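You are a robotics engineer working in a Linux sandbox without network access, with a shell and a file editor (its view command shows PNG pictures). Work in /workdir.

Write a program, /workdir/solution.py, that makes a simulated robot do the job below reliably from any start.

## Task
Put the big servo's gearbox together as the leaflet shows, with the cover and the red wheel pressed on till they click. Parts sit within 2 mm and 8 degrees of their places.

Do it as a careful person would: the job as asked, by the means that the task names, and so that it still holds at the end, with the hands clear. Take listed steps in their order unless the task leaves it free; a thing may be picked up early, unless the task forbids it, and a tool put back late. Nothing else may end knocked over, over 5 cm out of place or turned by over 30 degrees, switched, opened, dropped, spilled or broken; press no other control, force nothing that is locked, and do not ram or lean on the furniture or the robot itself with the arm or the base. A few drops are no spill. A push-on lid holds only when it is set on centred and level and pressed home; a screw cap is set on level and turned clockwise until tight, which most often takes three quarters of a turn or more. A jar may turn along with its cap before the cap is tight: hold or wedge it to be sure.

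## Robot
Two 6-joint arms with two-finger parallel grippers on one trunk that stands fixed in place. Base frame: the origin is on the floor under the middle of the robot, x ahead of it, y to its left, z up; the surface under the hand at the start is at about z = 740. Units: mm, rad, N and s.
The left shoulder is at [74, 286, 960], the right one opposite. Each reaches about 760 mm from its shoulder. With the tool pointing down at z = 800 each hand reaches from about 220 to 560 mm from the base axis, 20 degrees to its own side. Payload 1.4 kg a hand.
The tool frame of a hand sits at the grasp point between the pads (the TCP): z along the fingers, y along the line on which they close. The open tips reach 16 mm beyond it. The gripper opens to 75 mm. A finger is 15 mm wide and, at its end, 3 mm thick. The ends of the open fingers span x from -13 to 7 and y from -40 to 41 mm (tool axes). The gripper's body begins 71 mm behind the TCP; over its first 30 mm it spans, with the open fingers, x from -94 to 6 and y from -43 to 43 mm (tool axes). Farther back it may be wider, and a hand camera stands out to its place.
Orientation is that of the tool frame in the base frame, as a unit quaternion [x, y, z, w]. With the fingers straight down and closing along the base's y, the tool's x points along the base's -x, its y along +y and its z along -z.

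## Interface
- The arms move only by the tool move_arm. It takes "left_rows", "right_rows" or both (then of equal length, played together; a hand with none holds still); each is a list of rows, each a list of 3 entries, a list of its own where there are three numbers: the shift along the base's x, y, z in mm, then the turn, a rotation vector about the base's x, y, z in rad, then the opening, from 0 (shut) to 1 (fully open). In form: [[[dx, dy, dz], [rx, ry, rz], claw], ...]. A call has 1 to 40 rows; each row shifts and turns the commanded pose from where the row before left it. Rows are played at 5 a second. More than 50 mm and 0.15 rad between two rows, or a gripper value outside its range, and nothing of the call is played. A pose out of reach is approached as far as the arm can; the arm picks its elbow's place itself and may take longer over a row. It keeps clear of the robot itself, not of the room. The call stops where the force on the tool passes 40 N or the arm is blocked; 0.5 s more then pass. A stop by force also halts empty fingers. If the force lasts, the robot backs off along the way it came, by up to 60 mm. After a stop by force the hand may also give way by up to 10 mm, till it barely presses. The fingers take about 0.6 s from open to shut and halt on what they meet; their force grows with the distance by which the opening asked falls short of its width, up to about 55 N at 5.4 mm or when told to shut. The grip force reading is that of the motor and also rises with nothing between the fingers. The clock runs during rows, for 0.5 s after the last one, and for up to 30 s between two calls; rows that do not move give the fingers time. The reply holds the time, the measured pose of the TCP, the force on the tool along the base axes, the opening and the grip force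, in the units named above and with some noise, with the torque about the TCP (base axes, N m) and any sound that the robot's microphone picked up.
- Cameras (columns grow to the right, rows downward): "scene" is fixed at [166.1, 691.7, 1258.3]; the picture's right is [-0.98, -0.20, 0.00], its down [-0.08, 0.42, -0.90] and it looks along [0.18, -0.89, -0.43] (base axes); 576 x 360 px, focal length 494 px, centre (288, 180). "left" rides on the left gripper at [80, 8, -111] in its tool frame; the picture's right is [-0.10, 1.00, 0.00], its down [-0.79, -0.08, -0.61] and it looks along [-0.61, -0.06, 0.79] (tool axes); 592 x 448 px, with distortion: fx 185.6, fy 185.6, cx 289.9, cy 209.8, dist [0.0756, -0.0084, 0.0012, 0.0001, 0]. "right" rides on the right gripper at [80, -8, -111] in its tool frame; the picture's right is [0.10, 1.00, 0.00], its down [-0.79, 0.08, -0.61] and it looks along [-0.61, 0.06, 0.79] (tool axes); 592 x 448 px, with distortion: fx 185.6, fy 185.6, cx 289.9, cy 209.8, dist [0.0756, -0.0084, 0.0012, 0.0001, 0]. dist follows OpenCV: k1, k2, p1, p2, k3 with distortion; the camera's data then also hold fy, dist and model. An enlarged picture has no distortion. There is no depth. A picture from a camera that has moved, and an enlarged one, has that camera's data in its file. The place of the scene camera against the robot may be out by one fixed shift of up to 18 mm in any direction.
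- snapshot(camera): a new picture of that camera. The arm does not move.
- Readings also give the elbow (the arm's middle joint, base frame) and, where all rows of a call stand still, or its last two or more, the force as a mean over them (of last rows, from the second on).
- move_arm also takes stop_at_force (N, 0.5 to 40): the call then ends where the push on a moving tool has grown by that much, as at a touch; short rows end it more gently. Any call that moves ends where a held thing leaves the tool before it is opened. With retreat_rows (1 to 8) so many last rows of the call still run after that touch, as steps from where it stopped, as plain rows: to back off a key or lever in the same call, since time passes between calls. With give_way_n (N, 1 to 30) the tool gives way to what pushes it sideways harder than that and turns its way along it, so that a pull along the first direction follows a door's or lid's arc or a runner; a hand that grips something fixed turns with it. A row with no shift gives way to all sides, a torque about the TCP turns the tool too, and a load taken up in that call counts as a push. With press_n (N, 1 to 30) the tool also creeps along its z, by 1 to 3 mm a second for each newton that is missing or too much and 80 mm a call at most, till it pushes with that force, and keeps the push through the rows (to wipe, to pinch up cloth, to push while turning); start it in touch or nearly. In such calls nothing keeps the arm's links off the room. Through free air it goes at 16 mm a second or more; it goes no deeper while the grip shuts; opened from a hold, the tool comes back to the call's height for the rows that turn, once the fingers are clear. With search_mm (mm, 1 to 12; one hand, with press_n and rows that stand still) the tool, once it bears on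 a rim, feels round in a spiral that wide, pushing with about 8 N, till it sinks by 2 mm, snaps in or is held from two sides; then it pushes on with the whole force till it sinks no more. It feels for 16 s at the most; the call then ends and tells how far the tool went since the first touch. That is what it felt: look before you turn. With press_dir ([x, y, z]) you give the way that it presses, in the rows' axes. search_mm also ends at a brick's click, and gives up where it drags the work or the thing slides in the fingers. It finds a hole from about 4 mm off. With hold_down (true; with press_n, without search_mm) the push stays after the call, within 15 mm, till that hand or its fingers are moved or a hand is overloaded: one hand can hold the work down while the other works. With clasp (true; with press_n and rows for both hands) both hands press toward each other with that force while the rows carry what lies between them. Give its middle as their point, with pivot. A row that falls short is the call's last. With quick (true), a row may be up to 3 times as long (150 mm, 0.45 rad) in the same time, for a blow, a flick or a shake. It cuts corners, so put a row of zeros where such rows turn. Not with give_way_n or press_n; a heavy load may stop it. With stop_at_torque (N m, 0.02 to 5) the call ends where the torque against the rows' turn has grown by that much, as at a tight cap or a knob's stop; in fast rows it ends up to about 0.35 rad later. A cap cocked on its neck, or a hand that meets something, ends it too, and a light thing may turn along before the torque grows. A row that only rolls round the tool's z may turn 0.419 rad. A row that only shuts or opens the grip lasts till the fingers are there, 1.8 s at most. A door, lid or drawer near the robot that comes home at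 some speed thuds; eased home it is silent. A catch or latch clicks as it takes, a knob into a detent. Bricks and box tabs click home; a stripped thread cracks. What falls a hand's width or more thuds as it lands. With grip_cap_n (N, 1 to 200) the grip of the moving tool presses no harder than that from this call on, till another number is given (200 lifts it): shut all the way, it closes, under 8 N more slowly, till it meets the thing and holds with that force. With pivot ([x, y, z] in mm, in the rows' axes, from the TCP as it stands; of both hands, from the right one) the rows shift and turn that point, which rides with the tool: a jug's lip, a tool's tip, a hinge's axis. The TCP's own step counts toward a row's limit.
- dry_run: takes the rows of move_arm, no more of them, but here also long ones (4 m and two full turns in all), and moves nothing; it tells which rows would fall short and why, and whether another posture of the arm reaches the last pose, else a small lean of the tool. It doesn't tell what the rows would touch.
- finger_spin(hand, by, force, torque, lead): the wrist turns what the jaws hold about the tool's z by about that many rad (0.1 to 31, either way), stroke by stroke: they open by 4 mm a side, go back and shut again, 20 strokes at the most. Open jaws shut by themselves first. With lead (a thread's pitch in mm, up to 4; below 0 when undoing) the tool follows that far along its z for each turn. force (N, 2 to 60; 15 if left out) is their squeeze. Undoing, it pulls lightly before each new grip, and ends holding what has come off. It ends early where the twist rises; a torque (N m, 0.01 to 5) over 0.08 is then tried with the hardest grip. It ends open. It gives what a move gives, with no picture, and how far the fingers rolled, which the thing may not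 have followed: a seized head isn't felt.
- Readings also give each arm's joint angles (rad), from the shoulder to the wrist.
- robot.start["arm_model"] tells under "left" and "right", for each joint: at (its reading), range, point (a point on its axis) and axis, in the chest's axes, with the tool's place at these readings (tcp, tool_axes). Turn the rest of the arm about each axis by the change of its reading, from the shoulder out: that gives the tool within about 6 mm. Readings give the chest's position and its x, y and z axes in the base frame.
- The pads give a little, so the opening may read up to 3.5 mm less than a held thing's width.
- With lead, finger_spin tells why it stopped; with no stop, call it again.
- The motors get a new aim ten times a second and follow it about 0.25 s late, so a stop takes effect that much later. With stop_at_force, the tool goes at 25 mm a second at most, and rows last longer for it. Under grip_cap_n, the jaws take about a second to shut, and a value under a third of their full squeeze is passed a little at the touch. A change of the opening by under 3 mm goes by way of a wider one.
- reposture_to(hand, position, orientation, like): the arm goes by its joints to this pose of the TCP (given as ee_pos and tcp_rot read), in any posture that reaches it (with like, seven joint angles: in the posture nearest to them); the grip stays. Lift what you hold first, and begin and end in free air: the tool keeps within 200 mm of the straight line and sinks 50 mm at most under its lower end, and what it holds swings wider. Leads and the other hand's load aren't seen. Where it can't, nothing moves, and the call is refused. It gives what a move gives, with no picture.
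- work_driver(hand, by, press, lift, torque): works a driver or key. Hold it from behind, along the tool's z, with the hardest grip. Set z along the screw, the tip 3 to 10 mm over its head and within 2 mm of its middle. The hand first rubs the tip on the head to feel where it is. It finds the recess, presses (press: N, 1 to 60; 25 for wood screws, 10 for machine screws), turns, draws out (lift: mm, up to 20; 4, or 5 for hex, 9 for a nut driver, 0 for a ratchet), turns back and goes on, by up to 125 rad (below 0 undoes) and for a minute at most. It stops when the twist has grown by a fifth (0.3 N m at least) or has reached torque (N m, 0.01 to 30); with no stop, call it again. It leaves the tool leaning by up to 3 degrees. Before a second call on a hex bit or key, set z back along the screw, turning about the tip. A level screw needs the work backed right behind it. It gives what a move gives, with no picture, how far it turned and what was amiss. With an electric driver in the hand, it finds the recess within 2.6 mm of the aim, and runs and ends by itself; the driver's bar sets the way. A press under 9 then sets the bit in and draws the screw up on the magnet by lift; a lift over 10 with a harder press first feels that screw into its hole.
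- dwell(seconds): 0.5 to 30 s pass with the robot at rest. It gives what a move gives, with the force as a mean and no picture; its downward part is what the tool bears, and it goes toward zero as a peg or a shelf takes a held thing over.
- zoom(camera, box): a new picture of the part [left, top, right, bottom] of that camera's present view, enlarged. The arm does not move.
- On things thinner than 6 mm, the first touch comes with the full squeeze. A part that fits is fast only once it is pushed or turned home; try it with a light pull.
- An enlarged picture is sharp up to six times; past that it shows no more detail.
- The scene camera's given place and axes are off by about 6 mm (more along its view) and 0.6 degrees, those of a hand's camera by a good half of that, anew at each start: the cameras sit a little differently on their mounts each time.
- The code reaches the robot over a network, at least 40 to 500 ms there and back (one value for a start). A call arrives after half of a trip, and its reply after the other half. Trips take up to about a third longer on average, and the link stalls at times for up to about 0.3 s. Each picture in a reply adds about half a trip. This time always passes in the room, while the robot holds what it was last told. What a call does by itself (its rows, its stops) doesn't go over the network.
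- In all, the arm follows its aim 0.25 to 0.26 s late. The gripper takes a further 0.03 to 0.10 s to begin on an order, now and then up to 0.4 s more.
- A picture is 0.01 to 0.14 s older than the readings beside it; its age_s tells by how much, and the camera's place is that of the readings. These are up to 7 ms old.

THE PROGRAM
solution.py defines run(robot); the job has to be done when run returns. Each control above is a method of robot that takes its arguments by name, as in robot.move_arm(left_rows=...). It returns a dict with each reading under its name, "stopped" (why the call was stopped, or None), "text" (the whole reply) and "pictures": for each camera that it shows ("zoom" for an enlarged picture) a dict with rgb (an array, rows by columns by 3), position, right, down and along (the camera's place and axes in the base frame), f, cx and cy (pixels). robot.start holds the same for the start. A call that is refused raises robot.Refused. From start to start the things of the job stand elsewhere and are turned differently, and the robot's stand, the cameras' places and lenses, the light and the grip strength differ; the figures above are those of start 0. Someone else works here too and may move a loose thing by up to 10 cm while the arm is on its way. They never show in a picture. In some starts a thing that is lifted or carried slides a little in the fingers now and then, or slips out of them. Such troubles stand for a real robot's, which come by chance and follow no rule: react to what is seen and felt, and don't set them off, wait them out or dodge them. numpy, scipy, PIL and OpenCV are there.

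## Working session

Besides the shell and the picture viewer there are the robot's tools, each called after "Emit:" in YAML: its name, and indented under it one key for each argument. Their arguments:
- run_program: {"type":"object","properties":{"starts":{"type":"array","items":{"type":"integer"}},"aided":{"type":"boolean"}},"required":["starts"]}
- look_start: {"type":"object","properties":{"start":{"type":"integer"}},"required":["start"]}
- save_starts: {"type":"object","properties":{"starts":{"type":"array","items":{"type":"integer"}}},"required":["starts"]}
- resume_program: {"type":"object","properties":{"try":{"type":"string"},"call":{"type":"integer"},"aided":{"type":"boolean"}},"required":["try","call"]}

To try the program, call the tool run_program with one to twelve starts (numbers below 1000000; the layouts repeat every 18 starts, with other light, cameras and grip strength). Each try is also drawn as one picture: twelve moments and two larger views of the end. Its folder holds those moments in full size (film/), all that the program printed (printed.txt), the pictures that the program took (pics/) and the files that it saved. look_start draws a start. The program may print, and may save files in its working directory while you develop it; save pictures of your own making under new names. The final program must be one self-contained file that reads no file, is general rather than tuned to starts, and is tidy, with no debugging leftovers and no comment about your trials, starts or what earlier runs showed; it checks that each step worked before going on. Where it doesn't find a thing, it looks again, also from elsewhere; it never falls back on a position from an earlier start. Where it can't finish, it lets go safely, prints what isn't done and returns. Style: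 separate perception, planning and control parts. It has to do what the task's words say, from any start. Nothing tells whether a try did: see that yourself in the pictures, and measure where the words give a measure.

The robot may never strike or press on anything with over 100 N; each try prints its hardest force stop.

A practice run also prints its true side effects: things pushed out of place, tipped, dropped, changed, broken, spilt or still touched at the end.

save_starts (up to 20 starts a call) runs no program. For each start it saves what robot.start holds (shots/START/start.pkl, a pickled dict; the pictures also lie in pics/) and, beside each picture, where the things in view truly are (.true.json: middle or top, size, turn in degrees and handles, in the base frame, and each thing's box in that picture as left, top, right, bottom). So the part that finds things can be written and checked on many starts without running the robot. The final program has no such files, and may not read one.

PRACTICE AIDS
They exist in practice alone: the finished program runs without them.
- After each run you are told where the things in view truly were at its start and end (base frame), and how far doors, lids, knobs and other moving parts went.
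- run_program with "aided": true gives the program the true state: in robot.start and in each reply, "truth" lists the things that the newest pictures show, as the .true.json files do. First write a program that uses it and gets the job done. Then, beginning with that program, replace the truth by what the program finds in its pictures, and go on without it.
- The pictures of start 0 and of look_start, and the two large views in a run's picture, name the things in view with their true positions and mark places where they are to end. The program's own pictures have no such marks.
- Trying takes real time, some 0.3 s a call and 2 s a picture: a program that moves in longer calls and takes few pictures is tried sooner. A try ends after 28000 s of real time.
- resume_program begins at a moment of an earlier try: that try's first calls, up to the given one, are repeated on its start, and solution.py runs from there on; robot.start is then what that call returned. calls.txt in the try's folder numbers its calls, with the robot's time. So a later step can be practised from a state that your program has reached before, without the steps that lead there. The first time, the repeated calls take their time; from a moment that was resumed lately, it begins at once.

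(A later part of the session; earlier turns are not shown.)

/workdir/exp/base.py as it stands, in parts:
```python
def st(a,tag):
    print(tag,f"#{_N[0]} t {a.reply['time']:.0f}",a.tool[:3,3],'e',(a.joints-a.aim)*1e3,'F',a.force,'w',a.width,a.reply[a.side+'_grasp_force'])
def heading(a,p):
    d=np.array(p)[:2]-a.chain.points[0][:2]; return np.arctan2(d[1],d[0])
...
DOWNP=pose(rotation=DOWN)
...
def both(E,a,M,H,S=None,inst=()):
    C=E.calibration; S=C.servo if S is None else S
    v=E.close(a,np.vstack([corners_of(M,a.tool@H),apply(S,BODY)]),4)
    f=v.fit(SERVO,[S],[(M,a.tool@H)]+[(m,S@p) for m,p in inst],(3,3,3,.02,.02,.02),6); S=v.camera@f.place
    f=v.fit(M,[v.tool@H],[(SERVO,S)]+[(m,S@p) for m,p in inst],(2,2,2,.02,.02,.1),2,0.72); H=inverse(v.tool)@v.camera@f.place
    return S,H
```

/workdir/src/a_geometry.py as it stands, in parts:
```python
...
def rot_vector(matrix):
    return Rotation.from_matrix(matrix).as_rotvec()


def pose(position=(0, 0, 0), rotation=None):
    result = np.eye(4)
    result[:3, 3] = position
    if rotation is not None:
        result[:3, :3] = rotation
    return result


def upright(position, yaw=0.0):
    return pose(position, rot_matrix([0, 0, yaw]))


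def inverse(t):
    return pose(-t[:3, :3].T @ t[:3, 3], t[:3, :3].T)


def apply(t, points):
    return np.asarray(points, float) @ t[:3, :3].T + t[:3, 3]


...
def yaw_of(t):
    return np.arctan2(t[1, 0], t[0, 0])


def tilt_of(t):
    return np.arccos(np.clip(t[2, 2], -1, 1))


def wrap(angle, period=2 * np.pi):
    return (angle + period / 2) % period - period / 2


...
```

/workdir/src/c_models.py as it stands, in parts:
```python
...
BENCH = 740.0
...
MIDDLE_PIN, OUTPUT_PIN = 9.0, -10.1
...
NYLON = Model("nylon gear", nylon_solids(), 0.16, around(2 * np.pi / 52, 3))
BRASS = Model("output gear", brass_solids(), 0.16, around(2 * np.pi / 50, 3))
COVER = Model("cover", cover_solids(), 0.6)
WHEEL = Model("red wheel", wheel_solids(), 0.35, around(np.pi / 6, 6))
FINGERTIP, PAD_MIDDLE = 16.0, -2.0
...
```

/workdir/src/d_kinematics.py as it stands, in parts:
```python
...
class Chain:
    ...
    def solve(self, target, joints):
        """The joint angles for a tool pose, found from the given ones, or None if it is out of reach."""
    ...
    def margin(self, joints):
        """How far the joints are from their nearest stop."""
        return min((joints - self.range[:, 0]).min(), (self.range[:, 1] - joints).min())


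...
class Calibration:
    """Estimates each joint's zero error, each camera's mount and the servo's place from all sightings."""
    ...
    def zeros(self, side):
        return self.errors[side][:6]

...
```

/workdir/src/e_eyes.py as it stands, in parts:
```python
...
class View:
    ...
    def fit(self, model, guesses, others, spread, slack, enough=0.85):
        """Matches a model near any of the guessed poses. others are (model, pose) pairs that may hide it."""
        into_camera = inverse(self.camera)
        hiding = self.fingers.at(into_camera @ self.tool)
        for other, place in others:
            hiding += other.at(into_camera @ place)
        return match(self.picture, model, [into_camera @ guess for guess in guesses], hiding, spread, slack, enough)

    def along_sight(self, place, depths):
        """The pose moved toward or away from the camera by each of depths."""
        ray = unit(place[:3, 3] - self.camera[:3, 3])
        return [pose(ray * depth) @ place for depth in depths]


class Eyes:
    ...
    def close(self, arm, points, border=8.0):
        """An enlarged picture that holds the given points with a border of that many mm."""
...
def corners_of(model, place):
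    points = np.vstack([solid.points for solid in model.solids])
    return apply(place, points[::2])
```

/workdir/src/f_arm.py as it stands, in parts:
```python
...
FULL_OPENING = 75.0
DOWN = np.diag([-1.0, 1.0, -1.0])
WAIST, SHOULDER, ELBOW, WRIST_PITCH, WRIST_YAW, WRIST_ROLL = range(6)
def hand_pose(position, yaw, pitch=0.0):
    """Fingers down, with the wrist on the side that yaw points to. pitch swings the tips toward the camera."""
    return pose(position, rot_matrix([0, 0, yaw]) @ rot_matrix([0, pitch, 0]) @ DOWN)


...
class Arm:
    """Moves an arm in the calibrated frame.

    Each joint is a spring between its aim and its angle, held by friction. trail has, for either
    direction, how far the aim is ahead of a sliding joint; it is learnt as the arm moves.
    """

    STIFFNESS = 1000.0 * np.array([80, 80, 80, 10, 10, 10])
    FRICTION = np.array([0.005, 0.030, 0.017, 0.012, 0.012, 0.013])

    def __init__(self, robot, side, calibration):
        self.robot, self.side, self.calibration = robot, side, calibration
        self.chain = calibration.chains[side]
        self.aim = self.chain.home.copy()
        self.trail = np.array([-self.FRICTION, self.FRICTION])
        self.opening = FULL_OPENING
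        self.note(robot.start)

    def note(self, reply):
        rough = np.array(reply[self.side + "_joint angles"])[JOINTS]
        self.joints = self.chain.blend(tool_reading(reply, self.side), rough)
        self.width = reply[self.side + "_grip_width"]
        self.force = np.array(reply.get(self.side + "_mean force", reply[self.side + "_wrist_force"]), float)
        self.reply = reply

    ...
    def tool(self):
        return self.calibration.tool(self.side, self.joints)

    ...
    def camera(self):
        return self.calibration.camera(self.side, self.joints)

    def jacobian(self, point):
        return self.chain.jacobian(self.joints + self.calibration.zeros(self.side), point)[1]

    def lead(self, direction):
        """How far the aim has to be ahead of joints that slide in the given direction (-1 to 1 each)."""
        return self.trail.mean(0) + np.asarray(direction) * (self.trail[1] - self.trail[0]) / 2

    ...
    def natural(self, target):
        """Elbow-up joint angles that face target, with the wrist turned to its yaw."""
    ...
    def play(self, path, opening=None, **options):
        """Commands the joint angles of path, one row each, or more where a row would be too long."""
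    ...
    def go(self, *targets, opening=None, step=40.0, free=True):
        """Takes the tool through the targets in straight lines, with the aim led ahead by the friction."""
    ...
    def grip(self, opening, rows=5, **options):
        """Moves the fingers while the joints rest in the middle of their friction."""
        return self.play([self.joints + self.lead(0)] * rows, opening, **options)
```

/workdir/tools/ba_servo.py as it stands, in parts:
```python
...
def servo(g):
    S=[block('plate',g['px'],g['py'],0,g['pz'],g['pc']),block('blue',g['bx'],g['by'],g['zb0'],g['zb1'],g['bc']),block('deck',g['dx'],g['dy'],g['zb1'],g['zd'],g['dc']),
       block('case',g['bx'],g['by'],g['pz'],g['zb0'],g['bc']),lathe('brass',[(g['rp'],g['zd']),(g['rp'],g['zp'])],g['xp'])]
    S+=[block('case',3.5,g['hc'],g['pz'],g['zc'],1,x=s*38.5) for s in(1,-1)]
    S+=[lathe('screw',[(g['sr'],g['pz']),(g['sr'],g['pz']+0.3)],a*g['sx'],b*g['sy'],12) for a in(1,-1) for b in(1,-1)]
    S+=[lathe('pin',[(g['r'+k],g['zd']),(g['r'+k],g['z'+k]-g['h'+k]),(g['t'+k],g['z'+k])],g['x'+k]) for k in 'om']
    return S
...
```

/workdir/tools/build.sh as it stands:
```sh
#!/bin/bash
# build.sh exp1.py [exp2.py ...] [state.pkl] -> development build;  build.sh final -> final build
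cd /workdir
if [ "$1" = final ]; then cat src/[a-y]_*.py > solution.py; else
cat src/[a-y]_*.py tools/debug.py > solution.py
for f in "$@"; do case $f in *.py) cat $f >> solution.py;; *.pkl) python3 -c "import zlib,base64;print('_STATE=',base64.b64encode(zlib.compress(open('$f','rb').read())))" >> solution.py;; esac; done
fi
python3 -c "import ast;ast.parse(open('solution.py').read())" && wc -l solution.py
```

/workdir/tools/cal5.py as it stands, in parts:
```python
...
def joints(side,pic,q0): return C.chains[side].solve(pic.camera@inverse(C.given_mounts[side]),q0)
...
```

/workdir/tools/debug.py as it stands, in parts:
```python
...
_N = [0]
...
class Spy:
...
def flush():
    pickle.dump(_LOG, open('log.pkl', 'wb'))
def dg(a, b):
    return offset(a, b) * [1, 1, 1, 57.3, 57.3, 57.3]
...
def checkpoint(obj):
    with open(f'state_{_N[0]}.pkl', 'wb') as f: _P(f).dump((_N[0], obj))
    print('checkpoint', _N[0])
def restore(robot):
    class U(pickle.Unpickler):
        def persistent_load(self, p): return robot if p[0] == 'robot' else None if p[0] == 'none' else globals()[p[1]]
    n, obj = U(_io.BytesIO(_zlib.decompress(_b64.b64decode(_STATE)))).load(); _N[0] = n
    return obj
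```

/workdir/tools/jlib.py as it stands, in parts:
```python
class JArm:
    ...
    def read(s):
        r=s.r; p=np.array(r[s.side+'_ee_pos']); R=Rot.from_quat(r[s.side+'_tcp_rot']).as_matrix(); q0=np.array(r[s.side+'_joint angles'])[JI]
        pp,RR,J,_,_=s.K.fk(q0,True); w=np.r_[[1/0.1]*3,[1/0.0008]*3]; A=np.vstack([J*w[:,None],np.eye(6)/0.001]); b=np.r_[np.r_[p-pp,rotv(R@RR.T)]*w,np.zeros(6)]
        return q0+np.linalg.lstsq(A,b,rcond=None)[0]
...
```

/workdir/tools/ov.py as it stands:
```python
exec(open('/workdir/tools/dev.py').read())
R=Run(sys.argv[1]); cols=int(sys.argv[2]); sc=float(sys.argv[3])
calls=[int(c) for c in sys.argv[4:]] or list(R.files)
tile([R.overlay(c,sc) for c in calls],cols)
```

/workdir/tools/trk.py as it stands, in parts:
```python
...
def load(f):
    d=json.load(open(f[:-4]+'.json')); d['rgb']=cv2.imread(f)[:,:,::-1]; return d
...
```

```bash
cd /workdir; cat runs/016_start0/printed.txt | grep -v '^left\|^chest'
```

```text
go [-1.4 -0.6  1.3  0.7] [-2.4 -1.8 -2.2  0.5] [-2.1 -1.7 -2.3  0.6] [-2.2 -0.9  2.4  0.5]
go [2.2 1.7 0.6 1. ] [-1.7 -0.3 -1.2  0.2] [-1.2  0.5 -0.9  0.1] [ 0.8 -0.  -0.6  0.1]
go [-0.8 -1.4 -1.7  0.8] [-0.4  0.  -1.2  0.4] [-0.3  0.3  0.1  0.3] [-0.2  0.2 -0.4  0.1]
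go [-2.7 -1.2 -1.6  0.9] [-0.9 -0.6 -0.7  0.4] [0.6 0.3 0.4 0.4] [-1.5 -0.6 -0.2  0.2]
go [-0.4 -0.   1.6  0.5] [-1.7 -0.3  0.9  0.3] [-1.2  0.1 -0.8  0.3] [0.3 0.8 0.3 0.3]
go [-1.4 -1.5  0.3  0.5] [ 1.4 -0.   0.2  0.6] [ 1.   0.4 -0.3  0.5] [1.7 0.7 0.6 0.5]
go [-1.3 -0.4  0.6  0.5] [-1.   0.1  0.6  0.4] [ 1.6  0.6 -0.1  0.2] [1.5 0.4 2.  0.5]
go [-1.  -0.5  1.2  0.3] [-0.7  0.7 -0.6  0.9] [-0.1  0.5 -0.2  0.5] [-1.1  0.6 -1.   0.5]
[[ -6.6 -21.6 -24.9 -18.4 -12.  -18.9]
 [  5.2  25.1  15.   21.   12.   21.8]]
tap 0 (6, 9, 12, 15, 20, 26) [ 1.5 -0.   0.   0.2  1.1  0.8 -0.5 -0.8 -1.7 -3.5 -3.3 -5.3] others [ 5.3  0.5  0.9  0.9  1.7 10.1]
tap 0 (6, 9, 12, 15, 20, 26) [-2.9 -0.6 -0.6 -0.  -0.7  0.4  0.1 -0.9 -0.  -1.9 -3.1 -6.3] others [6.3 0.5 1.2 0.8 1.1 0.9]
tap 1 (36, 44, 52, 60, 70, 80) [  1.5   7.3   3.7  15.4  19.5  28.8   0.7  -0.2  -3.1  -5.5 -11.8 -11.3] others [ 2.6 28.8  0.8  2.3  1.9  0.7]
tap 1 (36, 44, 52, 60, 70, 80) [  4.4   4.9   7.   10.5  19.1  22.5   1.4  -0.7  -3.   -3.  -10.4 -20.1] others [ 2.2 22.5  0.9  3.6  0.9  0.8]
tap 3 (18, 22, 26, 30, 36, 44) [ 1.9  2.2  2.8  9.5  9.9 13.7 -0.4 -2.5 -2.8 -4.1 -2.7 -6. ] others [ 1.5  0.9  0.8 13.7  0.9  1.3]
tap 3 (18, 22, 26, 30, 36, 44) [ 1.8  5.5  6.8  6.8  9.3  9.7 -0.2 -1.3 -1.8 -5.2 -4.9 -8.9] others [1.9 1.1 1.  9.7 0.7 0.7]
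tap 2 (22, 28, 34, 40, 46, 54) [  1.6   0.1  -0.2   7.7   8.7  11.3  -4.3  -0.2  -7.7 -12.  -13.  -21.3] others [ 1.9  0.9 21.3  1.   0.5  0.6]
tap 2 (22, 28, 34, 40, 46, 54) [  5.   -0.5   0.1   5.9   8.6  15.4  -3.9  -0.4  -1.4  -5.6  -9.5 -10.5] others [ 1.   0.8 15.4  1.5  0.6  0.9]
tap 5 (18, 22, 26, 32, 40, 50) [  0.5  -0.1   0.5   4.3   7.2   9.7  -1.3  -0.6  -2.2  -3.9  -7.1 -13.3] others [ 1.2  0.6  0.7  1.2  1.1 13.3]
tap 5 (18, 22, 26, 32, 40, 50) [  0.1   0.8  -0.1   2.1   7.6   9.8  -1.7  -1.9  -1.4  -5.9  -7.3 -14.8] others [ 1.2  0.5  0.9  0.8  0.7 14.8]
touch [ 350.1 -131.   755.6]
press 0 F [-0.7  0.1  4. ] tip [ 0.2 -0.1  0.2] dq [-1.1  0.2 -1.4  1.7 -1.1 -0.6] u [0. 0. 0. 0. 0. 0.] [-0.02, -0.02, 0.0]
press 3 F [-0.8 -0.4  6. ] tip [ 0.1  0.  -0.1] dq [-0.1  0.7 -0.9  0.4  0.2  0.9] u [  0.   11.9   5.6 -12.4   0.   -0. ] [-0.03, 0.02, 0.01]
press 6 F [-0.8 -0.4  8.7] tip [ 0.  -0.2 -0.5] dq [-0.4  2.  -1.   0.1  0.1 -0.2] u [  0.   23.8  11.1 -24.8  -0.1  -0. ] [-0.04, 0.04, -0.03]
press 10 F [-0.8 -0.1 12.3] tip [-0.1 -0.4 -0.6] dq [-1.3  2.7 -1.2  1.  -0.5  0.2] u [  0.   39.7  18.5 -41.6  -0.2  -0.1] [-0.06, 0.06, -0.04]
press 15 F [ 0.5  0.8 17.1] tip [-0.3 -0.5 -1.1] dq [-1.1  3.3 -0.1 -1.  -0.4  1.3] u [  0.   59.5  27.7 -62.9  -0.   -0.1] [-0.11, 0.09, 0.0]
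press 20 F [ 1.1  0.9 21.3] tip [-0.6 -0.4 -1.9] dq [-0.5  5.6  0.  -2.3 -0.1  1.7] u [  0.   79.3  36.8 -83.7  -0.   -0.2] [-0.09, 0.11, 0.04]
press 25 F [-0.2 -0.3 25.9] tip [-0.9 -0.1 -2.4] dq [ 0.8  7.2  0.1 -3.2 -0.1  1.3] u [   0.    99.1   45.8 -105.4   -0.1   -0.2] [-0.11, 0.11, 0.01]
press 30 F [-0.7 -0.3 30.2] tip [-1.7 -0.3 -4. ] dq [ 0.8 12.9 -1.5 -2.5 -1.4  1.3] u [   0.   118.9   54.8 -127.    -0.1   -0.2] [-0.11, 0.09, 0.01]
press 15 F [-1.1 -0.4 16.4] tip [-0.3 -0.2 -1.4] dq [-1.1  5.9 -3.   1.1 -1.8  0.4] u [  0.   59.3  27.  -65.3   0.3  -0.2] [-0.09, 0.06, -0.04]
press 0 F [-1.3 -0.5  2.3] tip [-0.2 -0.4  0.4] dq [-1.6  1.6 -4.2  7.1 -1.7  0.1] u [0. 0. 0. 0. 0. 0.] [-0.01, -0.01, -0.02]
time: 518.5
right_ee_pos: [358.3, -120.0, 756.3]
right_tcp_rot: [-0.268, 0.963, 0.012, 0.006]
right_wrist_force: [-2.1, -0.1, 2.6]
right_mean force: [-1.33, -0.5, 2.27]
right_ft_torque: [-0.01, -0.01, -0.02]
right_grip_width: 0.0
right_grasp_force: 42.4
right_joint angles: [0.536, 0.721, 0.0, 1.782, 0.621, 1.552, -0.009]
right_elbow: [228.0, -201.9, 1161.1]
right joints allow a turn about the tool's z of: [2.094, -2.094]
touch [ 349.7 -130.2  756. ]
press 0 F [-1.3 -0.7  2.1] tip [ 0.2 -0.6  0.2] dq [-1.3  0.1 -0.9  2.2  0.5 -1.6] u [0. 0. 0. 0. 0. 0.] [0.0, 0.02, 0.0]
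press 3 F [-1.2 -0.4  5.2] tip [ 0.  -0.3 -0.2] dq [-2.5  1.3 -1.6  2.3 -3.4 -2.3] u [  0.   11.8   6.1  -4.7 -11.5  -0. ] [-0.02, -0.03, 0.01]
press 6 F [-1.3 -0.1  7.8] tip [-0.4 -0.1 -0.5] dq [-1.4  1.9 -1.2  1.9 -3.4 -1.7] u [  0.   23.6  12.1  -9.4 -22.6  -0.1] [0.0, 0.0, -0.02]
press 10 F [-1.2 -0.4 11.9] tip [-1.1  0.3 -1.3] dq [-0.4  3.9 -0.9  0.8 -5.5 -0.1] u [  0.   39.2  20.2 -15.9 -37.6  -0.1] [-0.03, 0.01, 0.04]
press 15 F [-1.3 -0.4 16.1] tip [-1.4  0.5 -1.5] dq [ 0.8  5.  -1.4  1.3 -5.1  0.4] u [  0.   58.8  30.1 -24.4 -55.8  -0.3] [-0.07, 0.0, -0.01]
press 20 F [-1.1 -0.  20.6] tip [-1.5  0.2 -2. ] dq [ 0.1  6.2 -1.2  0.7 -5.9  0.1] u [  0.   78.3  40.1 -33.2 -74.6  -0.5] [-0.11, -0.01, -0.02]
press 25 F [-1.   0.2 26.2] tip [-1.7  0.2 -2.8] dq [-0.1  8.3 -0.6 -1.2 -6.7 -1.1] u [  0.   97.8  49.9 -42.  -92.9  -0.7] [-0.11, -0.02, -0.03]
press 30 F [-1.6  0.4 29.2] tip [-4.5 -1.6 -6.2] dq [ 0.  18.   1.8 -1.  -7.9 -0.1] u [   0.   117.4   59.7  -50.7 -111.1   -1. ] [-0.1, -0.08, 0.02]
press 15 F [-1.5  0.2 17.2] tip [-0.8 -0.3 -1.5] dq [-1.7  6.  -2.9  3.1 -4.6 -1.8] u [  0.   58.1  28.8 -30.1 -55.2  -1.2] [-0.1, -0.01, -0.03]
press 0 F [-1.6 -0.8  3.2] tip [ 0.1 -0.7  0.1] dq [-1.3  2.9 -5.2  7.6  1.1 -1.7] u [0. 0. 0. 0. 0. 0.] [0.0, -0.04, -0.03]
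time: 555.9
right_ee_pos: [357.6, -117.9, 756.3]
right_tcp_rot: [0.796, -0.605, -0.007, -0.01]
right_wrist_force: [-1.4, -0.8, 2.9]
right_mean force: [-1.6, -0.8, 3.25]
right_ft_torque: [0.0, -0.04, -0.03]
right_grip_width: 0.0
right_grasp_force: 41.7
right_joint angles: [0.658, 0.639, 0.0, 1.936, 0.552, 1.552, -1.185]
right_elbow: [198.3, -193.5, 1172.7]
right joints allow a turn about the tool's z of: [3.316, -0.873]
```

```bash
cd /workdir && python3 - <<'EOF'
s=open('src/f_arm.py').read()
s=s.replace('''    FRICTION = np.array([0.005, 0.030, 0.017, 0.012, 0.012, 0.013])
''','''    FRICTION = np.array([0.006, 0.027, 0.019, 0.015, 0.013, 0.017])
    BREAKAWAY = np.array([0.014, 0.040, 0.030, 0.016, 0.016, 0.024])
    TAP_GAIN = np.array([0.45, 0.55, 0.55, 0.36, 0.36, 0.45])
''')
s=s.replace('''        self.opening = FULL_OPENING
        self.note(robot.start)
''','''        self.breakaway = np.array([self.BREAKAWAY, self.BREAKAWAY])
        self.opening = FULL_OPENING
        self.note(robot.start)
''')
s+='''
    def turns_for(self, point, shift, yaw=0.0):
        """The turns of waist, shoulder and wrist that shift a point of the hand and turn it about the vertical."""
        used = [WAIST, SHOULDER, WRIST_PITCH, WRIST_ROLL]
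        turns = np.zeros(6)
        turns[used] = np.linalg.solve(self.jacobian(point)[np.ix_([0, 1, 2, 5], used)], np.r_[shift, yaw])
        return turns

    def tap(self, turns):
        """Turns joints by less than they would jump when they break loose, with a pulse of one row."""
        rest = self.joints + self.lead(0)
        pulse = np.sign(turns) * (self.breakaway[(turns > 0).astype(int), np.arange(6)] + np.abs(turns) / self.TAP_GAIN)
        self.play([rest + pulse, rest])

    def learn_tap(self, wanted, got):
        """Makes later pulses stronger or weaker by what the last one fell short or went over."""
        for joint in np.flatnonzero(wanted):
            short = (wanted[joint] - got[joint]) * np.sign(wanted[joint]) / self.TAP_GAIN[joint]
            way, usual = int(wanted[joint] > 0), self.BREAKAWAY[joint]
            self.breakaway[way, joint] = np.clip(self.breakaway[way, joint] + np.clip(0.6 * short, -0.005, 0.005), 0.3 * usual, usual + 0.02)

    def ease(self, turns):
        """Slides joints by a little. If the hand is blocked, it pushes with a few newtons at most."""
        aim = self.joints + self.lead(np.sign(turns)) + turns
        self.play([(self.aim + aim) / 2, aim])

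    def push(self, point, force, joints, rows=3):
        """Presses a point of the hand down with force, the joints being wound up so that they stay at joints."""
        wind_up = self.jacobian(point)[:3].T @ [0, 0, -force] / self.STIFFNESS
        aim = joints + wind_up + self.lead(np.eye(6)[SHOULDER])
        return self.play(list(np.linspace(self.aim, aim, rows + 1)[1:]) + [aim] * 2)
'''
open('src/f_arm.py','w').write(s)
EOF
cat > exp/job0.py <<'EOF'
class Part:
    def __init__(self, model, place, home, entry, tips, width, opening):
        self.model,self.place,self.home,self.entry,self.tips,self.width,self.opening=model,place,home,entry,tips,width,opening
P_NYLON=Part(NYLON,MIDDLE_PIN,52.2,63.0,5.5,8.2,30)
P_BRASS=Part(BRASS,OUTPUT_PIN,52.0,62.0,13.5,6.2,26)
P_COVER=Part(COVER,0,45,63.0,8,35.3,58)
P_WHEEL=Part(WHEEL,OUTPUT_PIN,72,80,3.5,27.3,48)
def pick2(E,a,part,P,yaw):
    M=part.model
    for k,h in enumerate((50,14)):
        if M is COVER: yaw=yaw+wrap(yaw_of(P)-yaw,np.pi)
        T=hand_pose(P[:3,3]+[0,0,part.tips+16+h],yaw)@pose([-PAD_MIDDLE,0,0]); a.go(T,opening=part.opening,step=40 if k==0 else 15); st(a,'hover'); print(dg(T,a.tool))
        v=E.close(a,corners_of(M,P),20 if k==0 else 8); f=v.fit(M,v.along_sight(P,(0,-4,4)),(),(4,4,4,.02,.02,.1),20 if k==0 else 5); P=v.camera@f.place; print('part',P[:3,3],np.degrees(tilt_of(P)),f.share)
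        P=upright(P[:3,3],yaw_of(P))
    if M is COVER: yaw=yaw+wrap(yaw_of(P)-yaw,np.pi)
    T=hand_pose(P[:3,3]+[0,0,part.tips+16],yaw)@pose([-PAD_MIDDLE,0,0])
    a.go(T,step=8,free=False); print('down',dg(T,a.tool))
    v=E.close(a,corners_of(M,P),12); f=v.fit(M,v.along_sight(P,(0,)),(),(2,2,2,.02,.02,.1),4); P=v.camera@f.place
    print('before',dg(DOWNP,inverse(a.tool)@P),f.share)
    a.grip(0,6,grip_cap_n=200); st(a,'shut'); H=inverse(a.tool)@P; H[1,3]=0
    a.go(pose([0,0,110])@T,step=25); st(a,'up'); P=a.tool@H
    v=E.close(a,corners_of(M,P),12); f=v.fit(M,v.along_sight(P,(0,)),(),(2,2,2,.02,.02,.1),4); H=inverse(v.tool)@v.camera@f.place; print('held',dg(DOWNP,H),f.share)
    return H
def aim_pose(part,S,H,height,yaw):
    if part.model is COVER: return S@pose([0,0,height])@inverse(H)
    T=S@pose([part.place,0,height])@inverse(H); turn=wrap(yaw-yaw_of(T@pose(rotation=DOWN)))
    return S@upright([part.place,0,height],turn)@inverse(H)
def insert(E,a,part,H,yaw,inst):
    C=E.calibration; S=C.servo; M=part.model
    def look(tag):
        nonlocal S,H
        S,H=both(E,a,M,H,S,inst); P=a.tool@H; rel=inverse(S)@P
        print(tag,f'#{_N[0]} rel',rel[:3,3]-[part.place,0,0],'rot',np.degrees(rot_vector(rel[:3,:3])),'u',(a.aim-a.joints)*1e3,'F',a.force[2],'held',dg(DOWNP,H)[:5]); return P,rel
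    a.go(aim_pose(part,S,H,part.entry+35,yaw)); look('high')
    a.go(aim_pose(part,S,H,part.entry+12,yaw),step=12); look('mid')
    a.go(aim_pose(part,S,H,part.entry+4,yaw),step=6,free=False); P,rel=look('low')
    stuck=0
    for i in range(25):
        z=rel[2,3]; inside=z<part.entry-2.5
        if stuck>=3 and inside: break
        goal=apply(S,[part.place,0,min(part.entry,z)]); dyaw=-yaw_of(rel) if M is COVER else 0
        turns=a.turns_for(P[:3,3],goal-P[:3,3],dyaw); lever=np.linalg.norm(a.jacobian(P[:3,3])[:3],axis=0); lever[5]=35 if M is COVER else 0
        off=turns*lever; print('      off',off)
        if inside:
            t=a.turns_for(P[:3,3],[0,0,-5]); t[[WAIST,WRIST_ROLL]]=0; a.ease(t); P,rel=look('sink'); stuck=stuck+1 if z-rel[2,3]<0.7 else 0
        elif (np.abs(off[[0,3,5]])>[0.45,0.5,0.5]).any():
            want=turns*(np.abs(off)>0.3); want[1]=0
            if z<part.entry+0.5: want[1]=-0.004
            a.tap(want); P0=rel; P,rel=look('tap'); got=a.turns_for(P[:3,3],S[:3,:3]@(rel[:3,3]-P0[:3,3]),wrap(yaw_of(rel)-yaw_of(P0))); a.learn_tap(want,got); print('      want',want*1e3,'got',got*1e3)
        else:
            a.ease(np.eye(6)[1]*(turns[1]+0.010)); P,rel=look('land')
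    return S,H
def release(E,a,part,S,H,inst):
    P=inverse(S)@a.tool@H; T=a.tool; a.grip(part.opening-4); st(a,'open')
    for h in (0,35):
        if h: a.go(pose([0,0,h])@T,step=15)
        S,H=both(E,a,part.model,inverse(a.tool)@S@P,S,inst); P=inverse(S)@a.tool@H; print('seated',dg(np.eye(4),P))
    return P
def truthpose(robot,name,dz):
    t=robot.truth[name]; return upright([t['centre'][0],t['centre'][1],BENCH],np.radians(t['yaw']))
EOF
cat > exp/e5.py <<'EOF'
VERBOSE=0
def run(robot):
    robot=Spy(robot)
    try:
        C,E,A=restore(robot)
        for a in A.values(): a.trail=np.array([-a.FRICTION,a.FRICTION]); a.breakaway=np.array([a.BREAKAWAY]*2)
        a=A['right']; p=[260,-400,980]; a.go(pose([0,0,60])@a.tool,hand_pose(p,heading(a,p)))
        a=A['left']; P=upright([247,86,BENCH]); inst=[(NYLON,pose([MIDDLE_PIN,0,52.2]))]
        a.go(hand_pose([247,86,900],heading(a,P[:3,3])))
        H=pick2(E,a,P_BRASS,P,heading(a,P[:3,3])); checkpoint((C,E,A,H))
        S,H=insert(E,a,P_BRASS,H,heading(a,C.servo[:3,3]),inst)
        release(E,a,P_BRASS,S,H,inst)
        checkpoint((C,E,A))
    finally: flush()
EOF
tools/build.sh exp/base.py exp/job0.py exp/e5.py runs/014_start0/state_121.pkl
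```

```text
979 solution.py
```

Emit:
resume_program:
  try: "014_start0"
  call: 121
  aided: true

```text
start 0: the program crashed; ended at 233 s after 0 calls; force stops 0; side effects: none; picture: runs/017_start0/film.png
truly, at the start (base frame, mm): nylon gear middle [366.0, -244.0, 746.0], turned -35.0 degrees; output gear middle [247.0, 86.0, 753.0], turned -68.0 degrees; gear cover middle [244.0, -28.0, 751.0], turned 28.0 degrees; servo wheel middle [459.0, -116.0, 745.0], turned -132.0 degrees; new propeller middle [345.0, -350.0, 746.0], turned 0.0 degrees; spinner nut middle [280.0, -415.0, 755.0], turned -90.0 degrees; cracked propeller middle [215.0, -490.0, 746.0], turned -90.0 degrees; leaflet middle [659.0, -6.0, 873.0], turned -103.0 degrees
truly, at the end (base frame, mm): nylon gear middle [385.0, -21.0, 798.0], turned -5.0 degrees; output gear middle [247.0, 86.0, 753.0], turned -68.0 degrees; gear cover middle [244.0, -28.0, 751.0], turned 28.0 degrees; servo wheel middle [459.0, -116.0, 745.0], turned -132.0 degrees; leaflet middle [659.0, -6.0, 873.0], turned -103.0 degrees; new propeller middle [345.0, -350.0, 746.0], turned 0.0 degrees; spinner nut middle [280.0, -415.0, 755.0], turned -90.0 degrees
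Traceback (most recent call last):
  File "solution.py", line 971, in run
    a=A['right']; p=[260,-400,980]; a.go(pose([0,0,60])@a.tool,hand_pose(p,heading(a,p)))
                                    ~~~~^^^^^^^^^^^^^^^^^^^^^^^^^^^^^^^^^^^^^^^^^^^^^^^^^
  File "solution.py", line 762, in go
    line = self.line(start, self.goal_for(target), step)
                            ~~~~~~~~~~~~~^^^^^^^^
  File "solution.py", line 724, in goal_for
    raise Unreachable(f"the {self.side} arm cannot reach {target[:3, 3].round()}")
<run_path>.Unreachable: the right arm cannot reach [375. -30. 941.]
```

```bash
cd /workdir; cat runs/017_start0/printed.txt
```

```text
Traceback (most recent call last):
  File "solution.py", line 971, in run
    a=A['right']; p=[260,-400,980]; a.go(pose([0,0,60])@a.tool,hand_pose(p,heading(a,p)))
                                    ~~~~^^^^^^^^^^^^^^^^^^^^^^^^^^^^^^^^^^^^^^^^^^^^^^^^^
  File "solution.py", line 762, in go
    line = self.line(start, self.goal_for(target), step)
                            ~~~~~~~~~~~~~^^^^^^^^
  File "solution.py", line 724, in goal_for
    raise Unreachable(f"the {self.side} arm cannot reach {target[:3, 3].round()}")
<run_path>.Unreachable: the right arm cannot reach [375. -30. 941.]
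```

```bash
cd /workdir && cat > tools/reach.py <<'EOF'
exec(open('/workdir/tools/dev.py').read())
start=pickle.load(open('shots/0/start.pkl','rb'))
class R: pass
r=R(); r.start=start; C=Calibration(start); a=Arm(r,'right',C); print(a.chain.range, a.chain.points, a.chain.axes, a.chain.home)
for pitch in (0,-0.2,-0.4):
  print('pitch',pitch)
  for z in (760,800,830,860,890,920,950,980,1020):
    row=[]
    for d in range(160,660,30):
        T=hand_pose([74+d,-286,z],0,pitch); q=a.chain.solve(T,a.natural(T))
        row.append('   -  ' if q is None else f'{a.chain.margin(q):5.2f}{np.argmin(np.minimum(q-a.chain.range[:,0],a.chain.range[:,1]-q))}')
    print(z,*row)
print('    ',*[f'{d:6d}' for d in range(160,660,30)])
EOF
python3 tools/reach.py
```

```text
[[-2.58  3.02]
 [-1.54  2.06]
 [ 0.03  3.05]
 [-1.54  1.54]
 [ 0.03  3.11]
 [-2.06  2.06]] [[  59.9 -299.8  919. ]
 [  79.1 -294.1  959.9]
 [ 138.5 -276.7 1216.5]
 [ 380.5 -205.7 1219.4]
 [ 418.5 -194.5 1145.4]
 [ 380.5 -205.2 1110.1]] [[ 0.    0.    1.  ]
 [-0.28  0.96  0.  ]
 [-0.28  0.96  0.  ]
 [-0.28  0.96  0.  ]
 [-0.96 -0.28 -0.  ]
 [-0.    0.01 -1.  ]] [0.29 0.24 1.56 1.34 1.56 0.27]
pitch 0
760  0.482  0.602  0.732  0.872  1.013  0.943  0.863  0.783  0.683  0.563  0.383    -      -      -      -      -      -  
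800  0.532  0.652  0.782  0.912  0.873  0.813  0.743  0.663  0.573  0.453  0.263    -      -      -      -      -      -  
830  0.582  0.702  0.822  0.803  0.763  0.713  0.643  0.573  0.483  0.353  0.143    -      -      -      -      -      -  
860  0.652  0.723  0.713  0.683  0.653  0.603  0.543  0.473  0.383  0.253    -      -      -      -      -      -      -  
890  0.573  0.593  0.583  0.563  0.533  0.493  0.443  0.373  0.273  0.133    -      -      -      -      -      -      -  
920  0.443  0.463  0.463  0.453  0.423  0.383  0.333  0.253  0.153 -0.033    -      -      -      -      -      -      -  
950  0.323  0.343  0.343  0.333  0.303  0.273  0.213  0.133  0.013    -      -      -      -      -      -      -      -  
980  0.203  0.223  0.223  0.213  0.193  0.153  0.093 -0.003 -0.173    -      -      -      -      -      -      -      -  
1020  0.043  0.063  0.063  0.053  0.023 -0.023 -0.103 -0.233    -      -      -      -      -      -      -      -      -  
pitch -0.2
760  0.292  0.412  0.532  0.662  0.792  0.932  1.072  1.103  1.023  0.933  0.823  0.693  0.463    -      -      -      -  
800  0.352  0.462  0.582  0.702  0.832  0.972  1.033  0.973  0.903  0.823  0.713  0.583    -      -      -      -      -  
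830  0.422  0.522  0.632  0.752  0.882  0.973  0.923  0.873  0.803  0.723  0.623  0.483    -      -      -      -      -  
860  0.502  0.602  0.702  0.822  0.883  0.853  0.823  0.773  0.703  0.623  0.523  0.363    -      -      -      -      -  
890  0.602  0.692  0.763  0.773  0.763  0.743  0.703  0.663  0.603  0.523  0.413  0.213    -      -      -      -      -  
920  0.573  0.613  0.633  0.643  0.643  0.623  0.593  0.553  0.493  0.403  0.283    -      -      -      -      -      -  
950  0.443  0.483  0.513  0.523  0.523  0.503  0.483  0.433  0.373  0.283  0.123    -      -      -      -      -      -  
980  0.323  0.363  0.393  0.403  0.403  0.393  0.363  0.313  0.243  0.133    -      -      -      -      -      -      -  
1020  0.173  0.213  0.233  0.243  0.243  0.223  0.193  0.133  0.043    -      -      -      -      -      -      -      -  
pitch -0.4
760  0.092  0.212  0.332  0.452  0.572  0.702  0.842  0.982  1.132  1.293  1.203  1.113  0.993  0.812    -      -      -  
800  0.172  0.272  0.382  0.502  0.622  0.742  0.872  1.012  1.162  1.163  1.093  1.003  0.883  0.723    -      -      -  
830  0.262  0.342  0.442  0.552  0.672  0.792  0.922  1.062  1.133  1.063  0.993  0.903  0.793  0.623    -      -      -  
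860  0.352  0.432  0.522  0.622  0.732  0.852  0.982  1.063  1.023  0.963  0.893  0.813  0.693  0.483    -      -      -  
890  0.452  0.532  0.612  0.712  0.812  0.922  0.983  0.953  0.913  0.863  0.793  0.703  0.583    -      -      -      -  
920  0.572  0.632  0.712  0.802  0.863  0.873  0.863  0.833  0.803  0.753  0.683  0.593  0.443    -      -      -      -  
950  0.563  0.633  0.683  0.723  0.743  0.753  0.743  0.723  0.683  0.633  0.563  0.463  0.223    -      -      -      -  
980  0.453  0.513  0.563  0.603  0.623  0.633  0.623  0.603  0.563  0.513  0.433  0.303    -      -      -      -      -  
1020  0.303  0.363  0.413  0.443  0.463  0.473  0.463  0.443  0.403  0.333  0.223    -      -      -      -      -      -  
        160    190    220    250    280    310    340    370    400    430    460    490    520    550    580    610    640
```

```bash
cd /workdir && sed -i 's/a.go(pose(\[0,0,60\])@a.tool,hand_pose(p,heading(a,p)))/a.go(hand_pose(p,heading(a,p)))/' exp/e5.py && tools/build.sh exp/base.py exp/job0.py exp/e5.py runs/014_start0/state_121.pkl
```

```text
979 solution.py
```

Emit:
resume_program:
  try: "014_start0"
  call: 121
  aided: true

```text
start 0: the program crashed; ended at 255 s after 11 calls; force stops 0; side effects: sv out is still touched; picture: runs/018_start0/film.png
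truly, at the start (base frame, mm): nylon gear middle [366.0, -244.0, 746.0], turned -35.0 degrees; output gear middle [247.0, 86.0, 753.0], turned -68.0 degrees; gear cover middle [244.0, -28.0, 751.0], turned 28.0 degrees; servo wheel middle [459.0, -116.0, 745.0], turned -132.0 degrees; new propeller middle [345.0, -350.0, 746.0], turned 0.0 degrees; spinner nut middle [280.0, -415.0, 755.0], turned -90.0 degrees; cracked propeller middle [215.0, -490.0, 746.0], turned -90.0 degrees; leaflet middle [659.0, -6.0, 873.0], turned -103.0 degrees
truly, at the end (base frame, mm): nylon gear middle [385.0, -21.0, 798.0], turned -5.0 degrees; output gear middle [246.0, 84.0, 866.0], turned -68.0 degrees; gear cover middle [244.0, -28.0, 751.0], turned 28.0 degrees; servo wheel middle [459.0, -116.0, 745.0], turned -132.0 degrees; spinner nut middle [280.0, -415.0, 755.0], turned -90.0 degrees; new propeller middle [345.0, -350.0, 746.0], turned 0.0 degrees; cracked propeller middle [215.0, -490.0, 746.0], turned -90.0 degrees; scrap tray middle [335.0, -695.0, 752.0], turned -90.0 degrees; leaflet middle [634.0, -520.0, 873.0], turned -90.0 degrees; leaflet middle [659.0, -6.0, 873.0], turned -103.0 degrees
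hover #124 t 242 [242.16  90.36 816.91] e [ -6.14 -10.34 -22.14  28.93 -15.78  -1.76] F [0.9 1.  0.5] w 26.7 0.1
[ 4.47 -0.78  2.59  0.16  1.52  0.17]
part [243.15  86.82 736.73] 0.9250680853215826 1.0
hover #126 t 246 [240.64  90.16 778.95] e [ -5.27 -18.46 -14.93  17.2   -3.95 -10.12] F [0.3 0.1 0.5] w 26.7 0.1
[ 2.17  0.31  1.28  0.22  0.34 -0.65]
part [242.91  86.22 737.12] 0.8707345434109045 0.8388625592417062
down [1.62 0.79 1.25 0.22 0.   0.01]
   fit#129 output gear share 0.48 n 153 moved [-0.23 -0.03  0.44  0.64  0.42 -0.36] 0.3s
before [  2.66   0.   -27.87   0.67   0.69  47.52] 0.48366013071895425
shut #130 t 252 [241.08  89.07 765.59] e [-3.92  2.16  1.92  1.88 -2.36 -2.13] F [-0.11  0.63  0.25] w 7.4 55.0
up #131 t 254 [241.09  88.19 877.02] e [ -8.06  23.46  21.85 -14.94 -16.27  -7.09] F [-0.2 -0.4 -2.2] w 7.4 55.4
   fit#132 output gear share 0.55 n 146 moved [-1.27  0.17 -3.1  -0.05 -0.12 -0.25] 0.3s
held [  2.04   0.25 -31.88   0.59   0.52  47.29] 0.5547945205479452
checkpoint 132
Traceback (most recent call last):
  File "solution.py", line 975, in run
    S,H=insert(E,a,P_BRASS,H,heading(a,C.servo[:3,3]),inst)
        ~~~~~~^^^^^^^^^^^^^^^^^^^^^^^^^^^^^^^^^^^^^^^^^^^^^
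  File "solution.py", line 938, in insert
    a.go(aim_pose(part,S,H,part.entry+35,yaw)); look('high')
    ~~~~^^^^^^^^^^^^^^^^^^^^^^^^^^^^^^^^^^^^^^
  File "solution.py", line 762, in go
    line = self.line(start, self.goal_for(target), step)
                            ~~~~~~~~~~~~~^^^^^^^^
  File "solution.py", line 724, in goal_for
    raise Unreachable(f"the {self.side} arm cannot reach {target[:3, 3].round()}")
<run_path>.Unreachable: the left arm cannot reach [378. -44. 869.]
```

```bash
cd /workdir; cat runs/018_start0/printed.txt
```

```text
hover #124 t 242 [242.16  90.36 816.91] e [ -6.14 -10.34 -22.14  28.93 -15.78  -1.76] F [0.9 1.  0.5] w 26.7 0.1
[ 4.47 -0.78  2.59  0.16  1.52  0.17]
part [243.15  86.82 736.73] 0.9250680853215826 1.0
hover #126 t 246 [240.64  90.16 778.95] e [ -5.27 -18.46 -14.93  17.2   -3.95 -10.12] F [0.3 0.1 0.5] w 26.7 0.1
[ 2.17  0.31  1.28  0.22  0.34 -0.65]
part [242.91  86.22 737.12] 0.8707345434109045 0.8388625592417062
down [1.62 0.79 1.25 0.22 0.   0.01]
   fit#129 output gear share 0.48 n 153 moved [-0.23 -0.03  0.44  0.64  0.42 -0.36] 0.3s
before [  2.66   0.   -27.87   0.67   0.69  47.52] 0.48366013071895425
shut #130 t 252 [241.08  89.07 765.59] e [-3.92  2.16  1.92  1.88 -2.36 -2.13] F [-0.11  0.63  0.25] w 7.4 55.0
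up #131 t 254 [241.09  88.19 877.02] e [ -8.06  23.46  21.85 -14.94 -16.27  -7.09] F [-0.2 -0.4 -2.2] w 7.4 55.4
   fit#132 output gear share 0.55 n 146 moved [-1.27  0.17 -3.1  -0.05 -0.12 -0.25] 0.3s
held [  2.04   0.25 -31.88   0.59   0.52  47.29] 0.5547945205479452
checkpoint 132
Traceback (most recent call last):
  File "solution.py", line 975, in run
    S,H=insert(E,a,P_BRASS,H,heading(a,C.servo[:3,3]),inst)
        ~~~~~~^^^^^^^^^^^^^^^^^^^^^^^^^^^^^^^^^^^^^^^^^^^^^
  File "solution.py", line 938, in insert
    a.go(aim_pose(part,S,H,part.entry+35,yaw)); look('high')
    ~~~~^^^^^^^^^^^^^^^^^^^^^^^^^^^^^^^^^^^^^^
  File "solution.py", line 762, in go
    line = self.line(start, self.goal_for(target), step)
                            ~~~~~~~~~~~~~^^^^^^^^
  File "solution.py", line 724, in goal_for
    raise Unreachable(f"the {self.side} arm cannot reach {target[:3, 3].round()}")
<run_path>.Unreachable: the left arm cannot reach [378. -44. 869.]
```

```bash
cd /workdir && python3 tools/ov.py 018 2 1.5; cp runs/018_start0/pics/$(ls runs/018_start0/pics | grep png | tail -1) view/b.png
```

```text
(no output)
```

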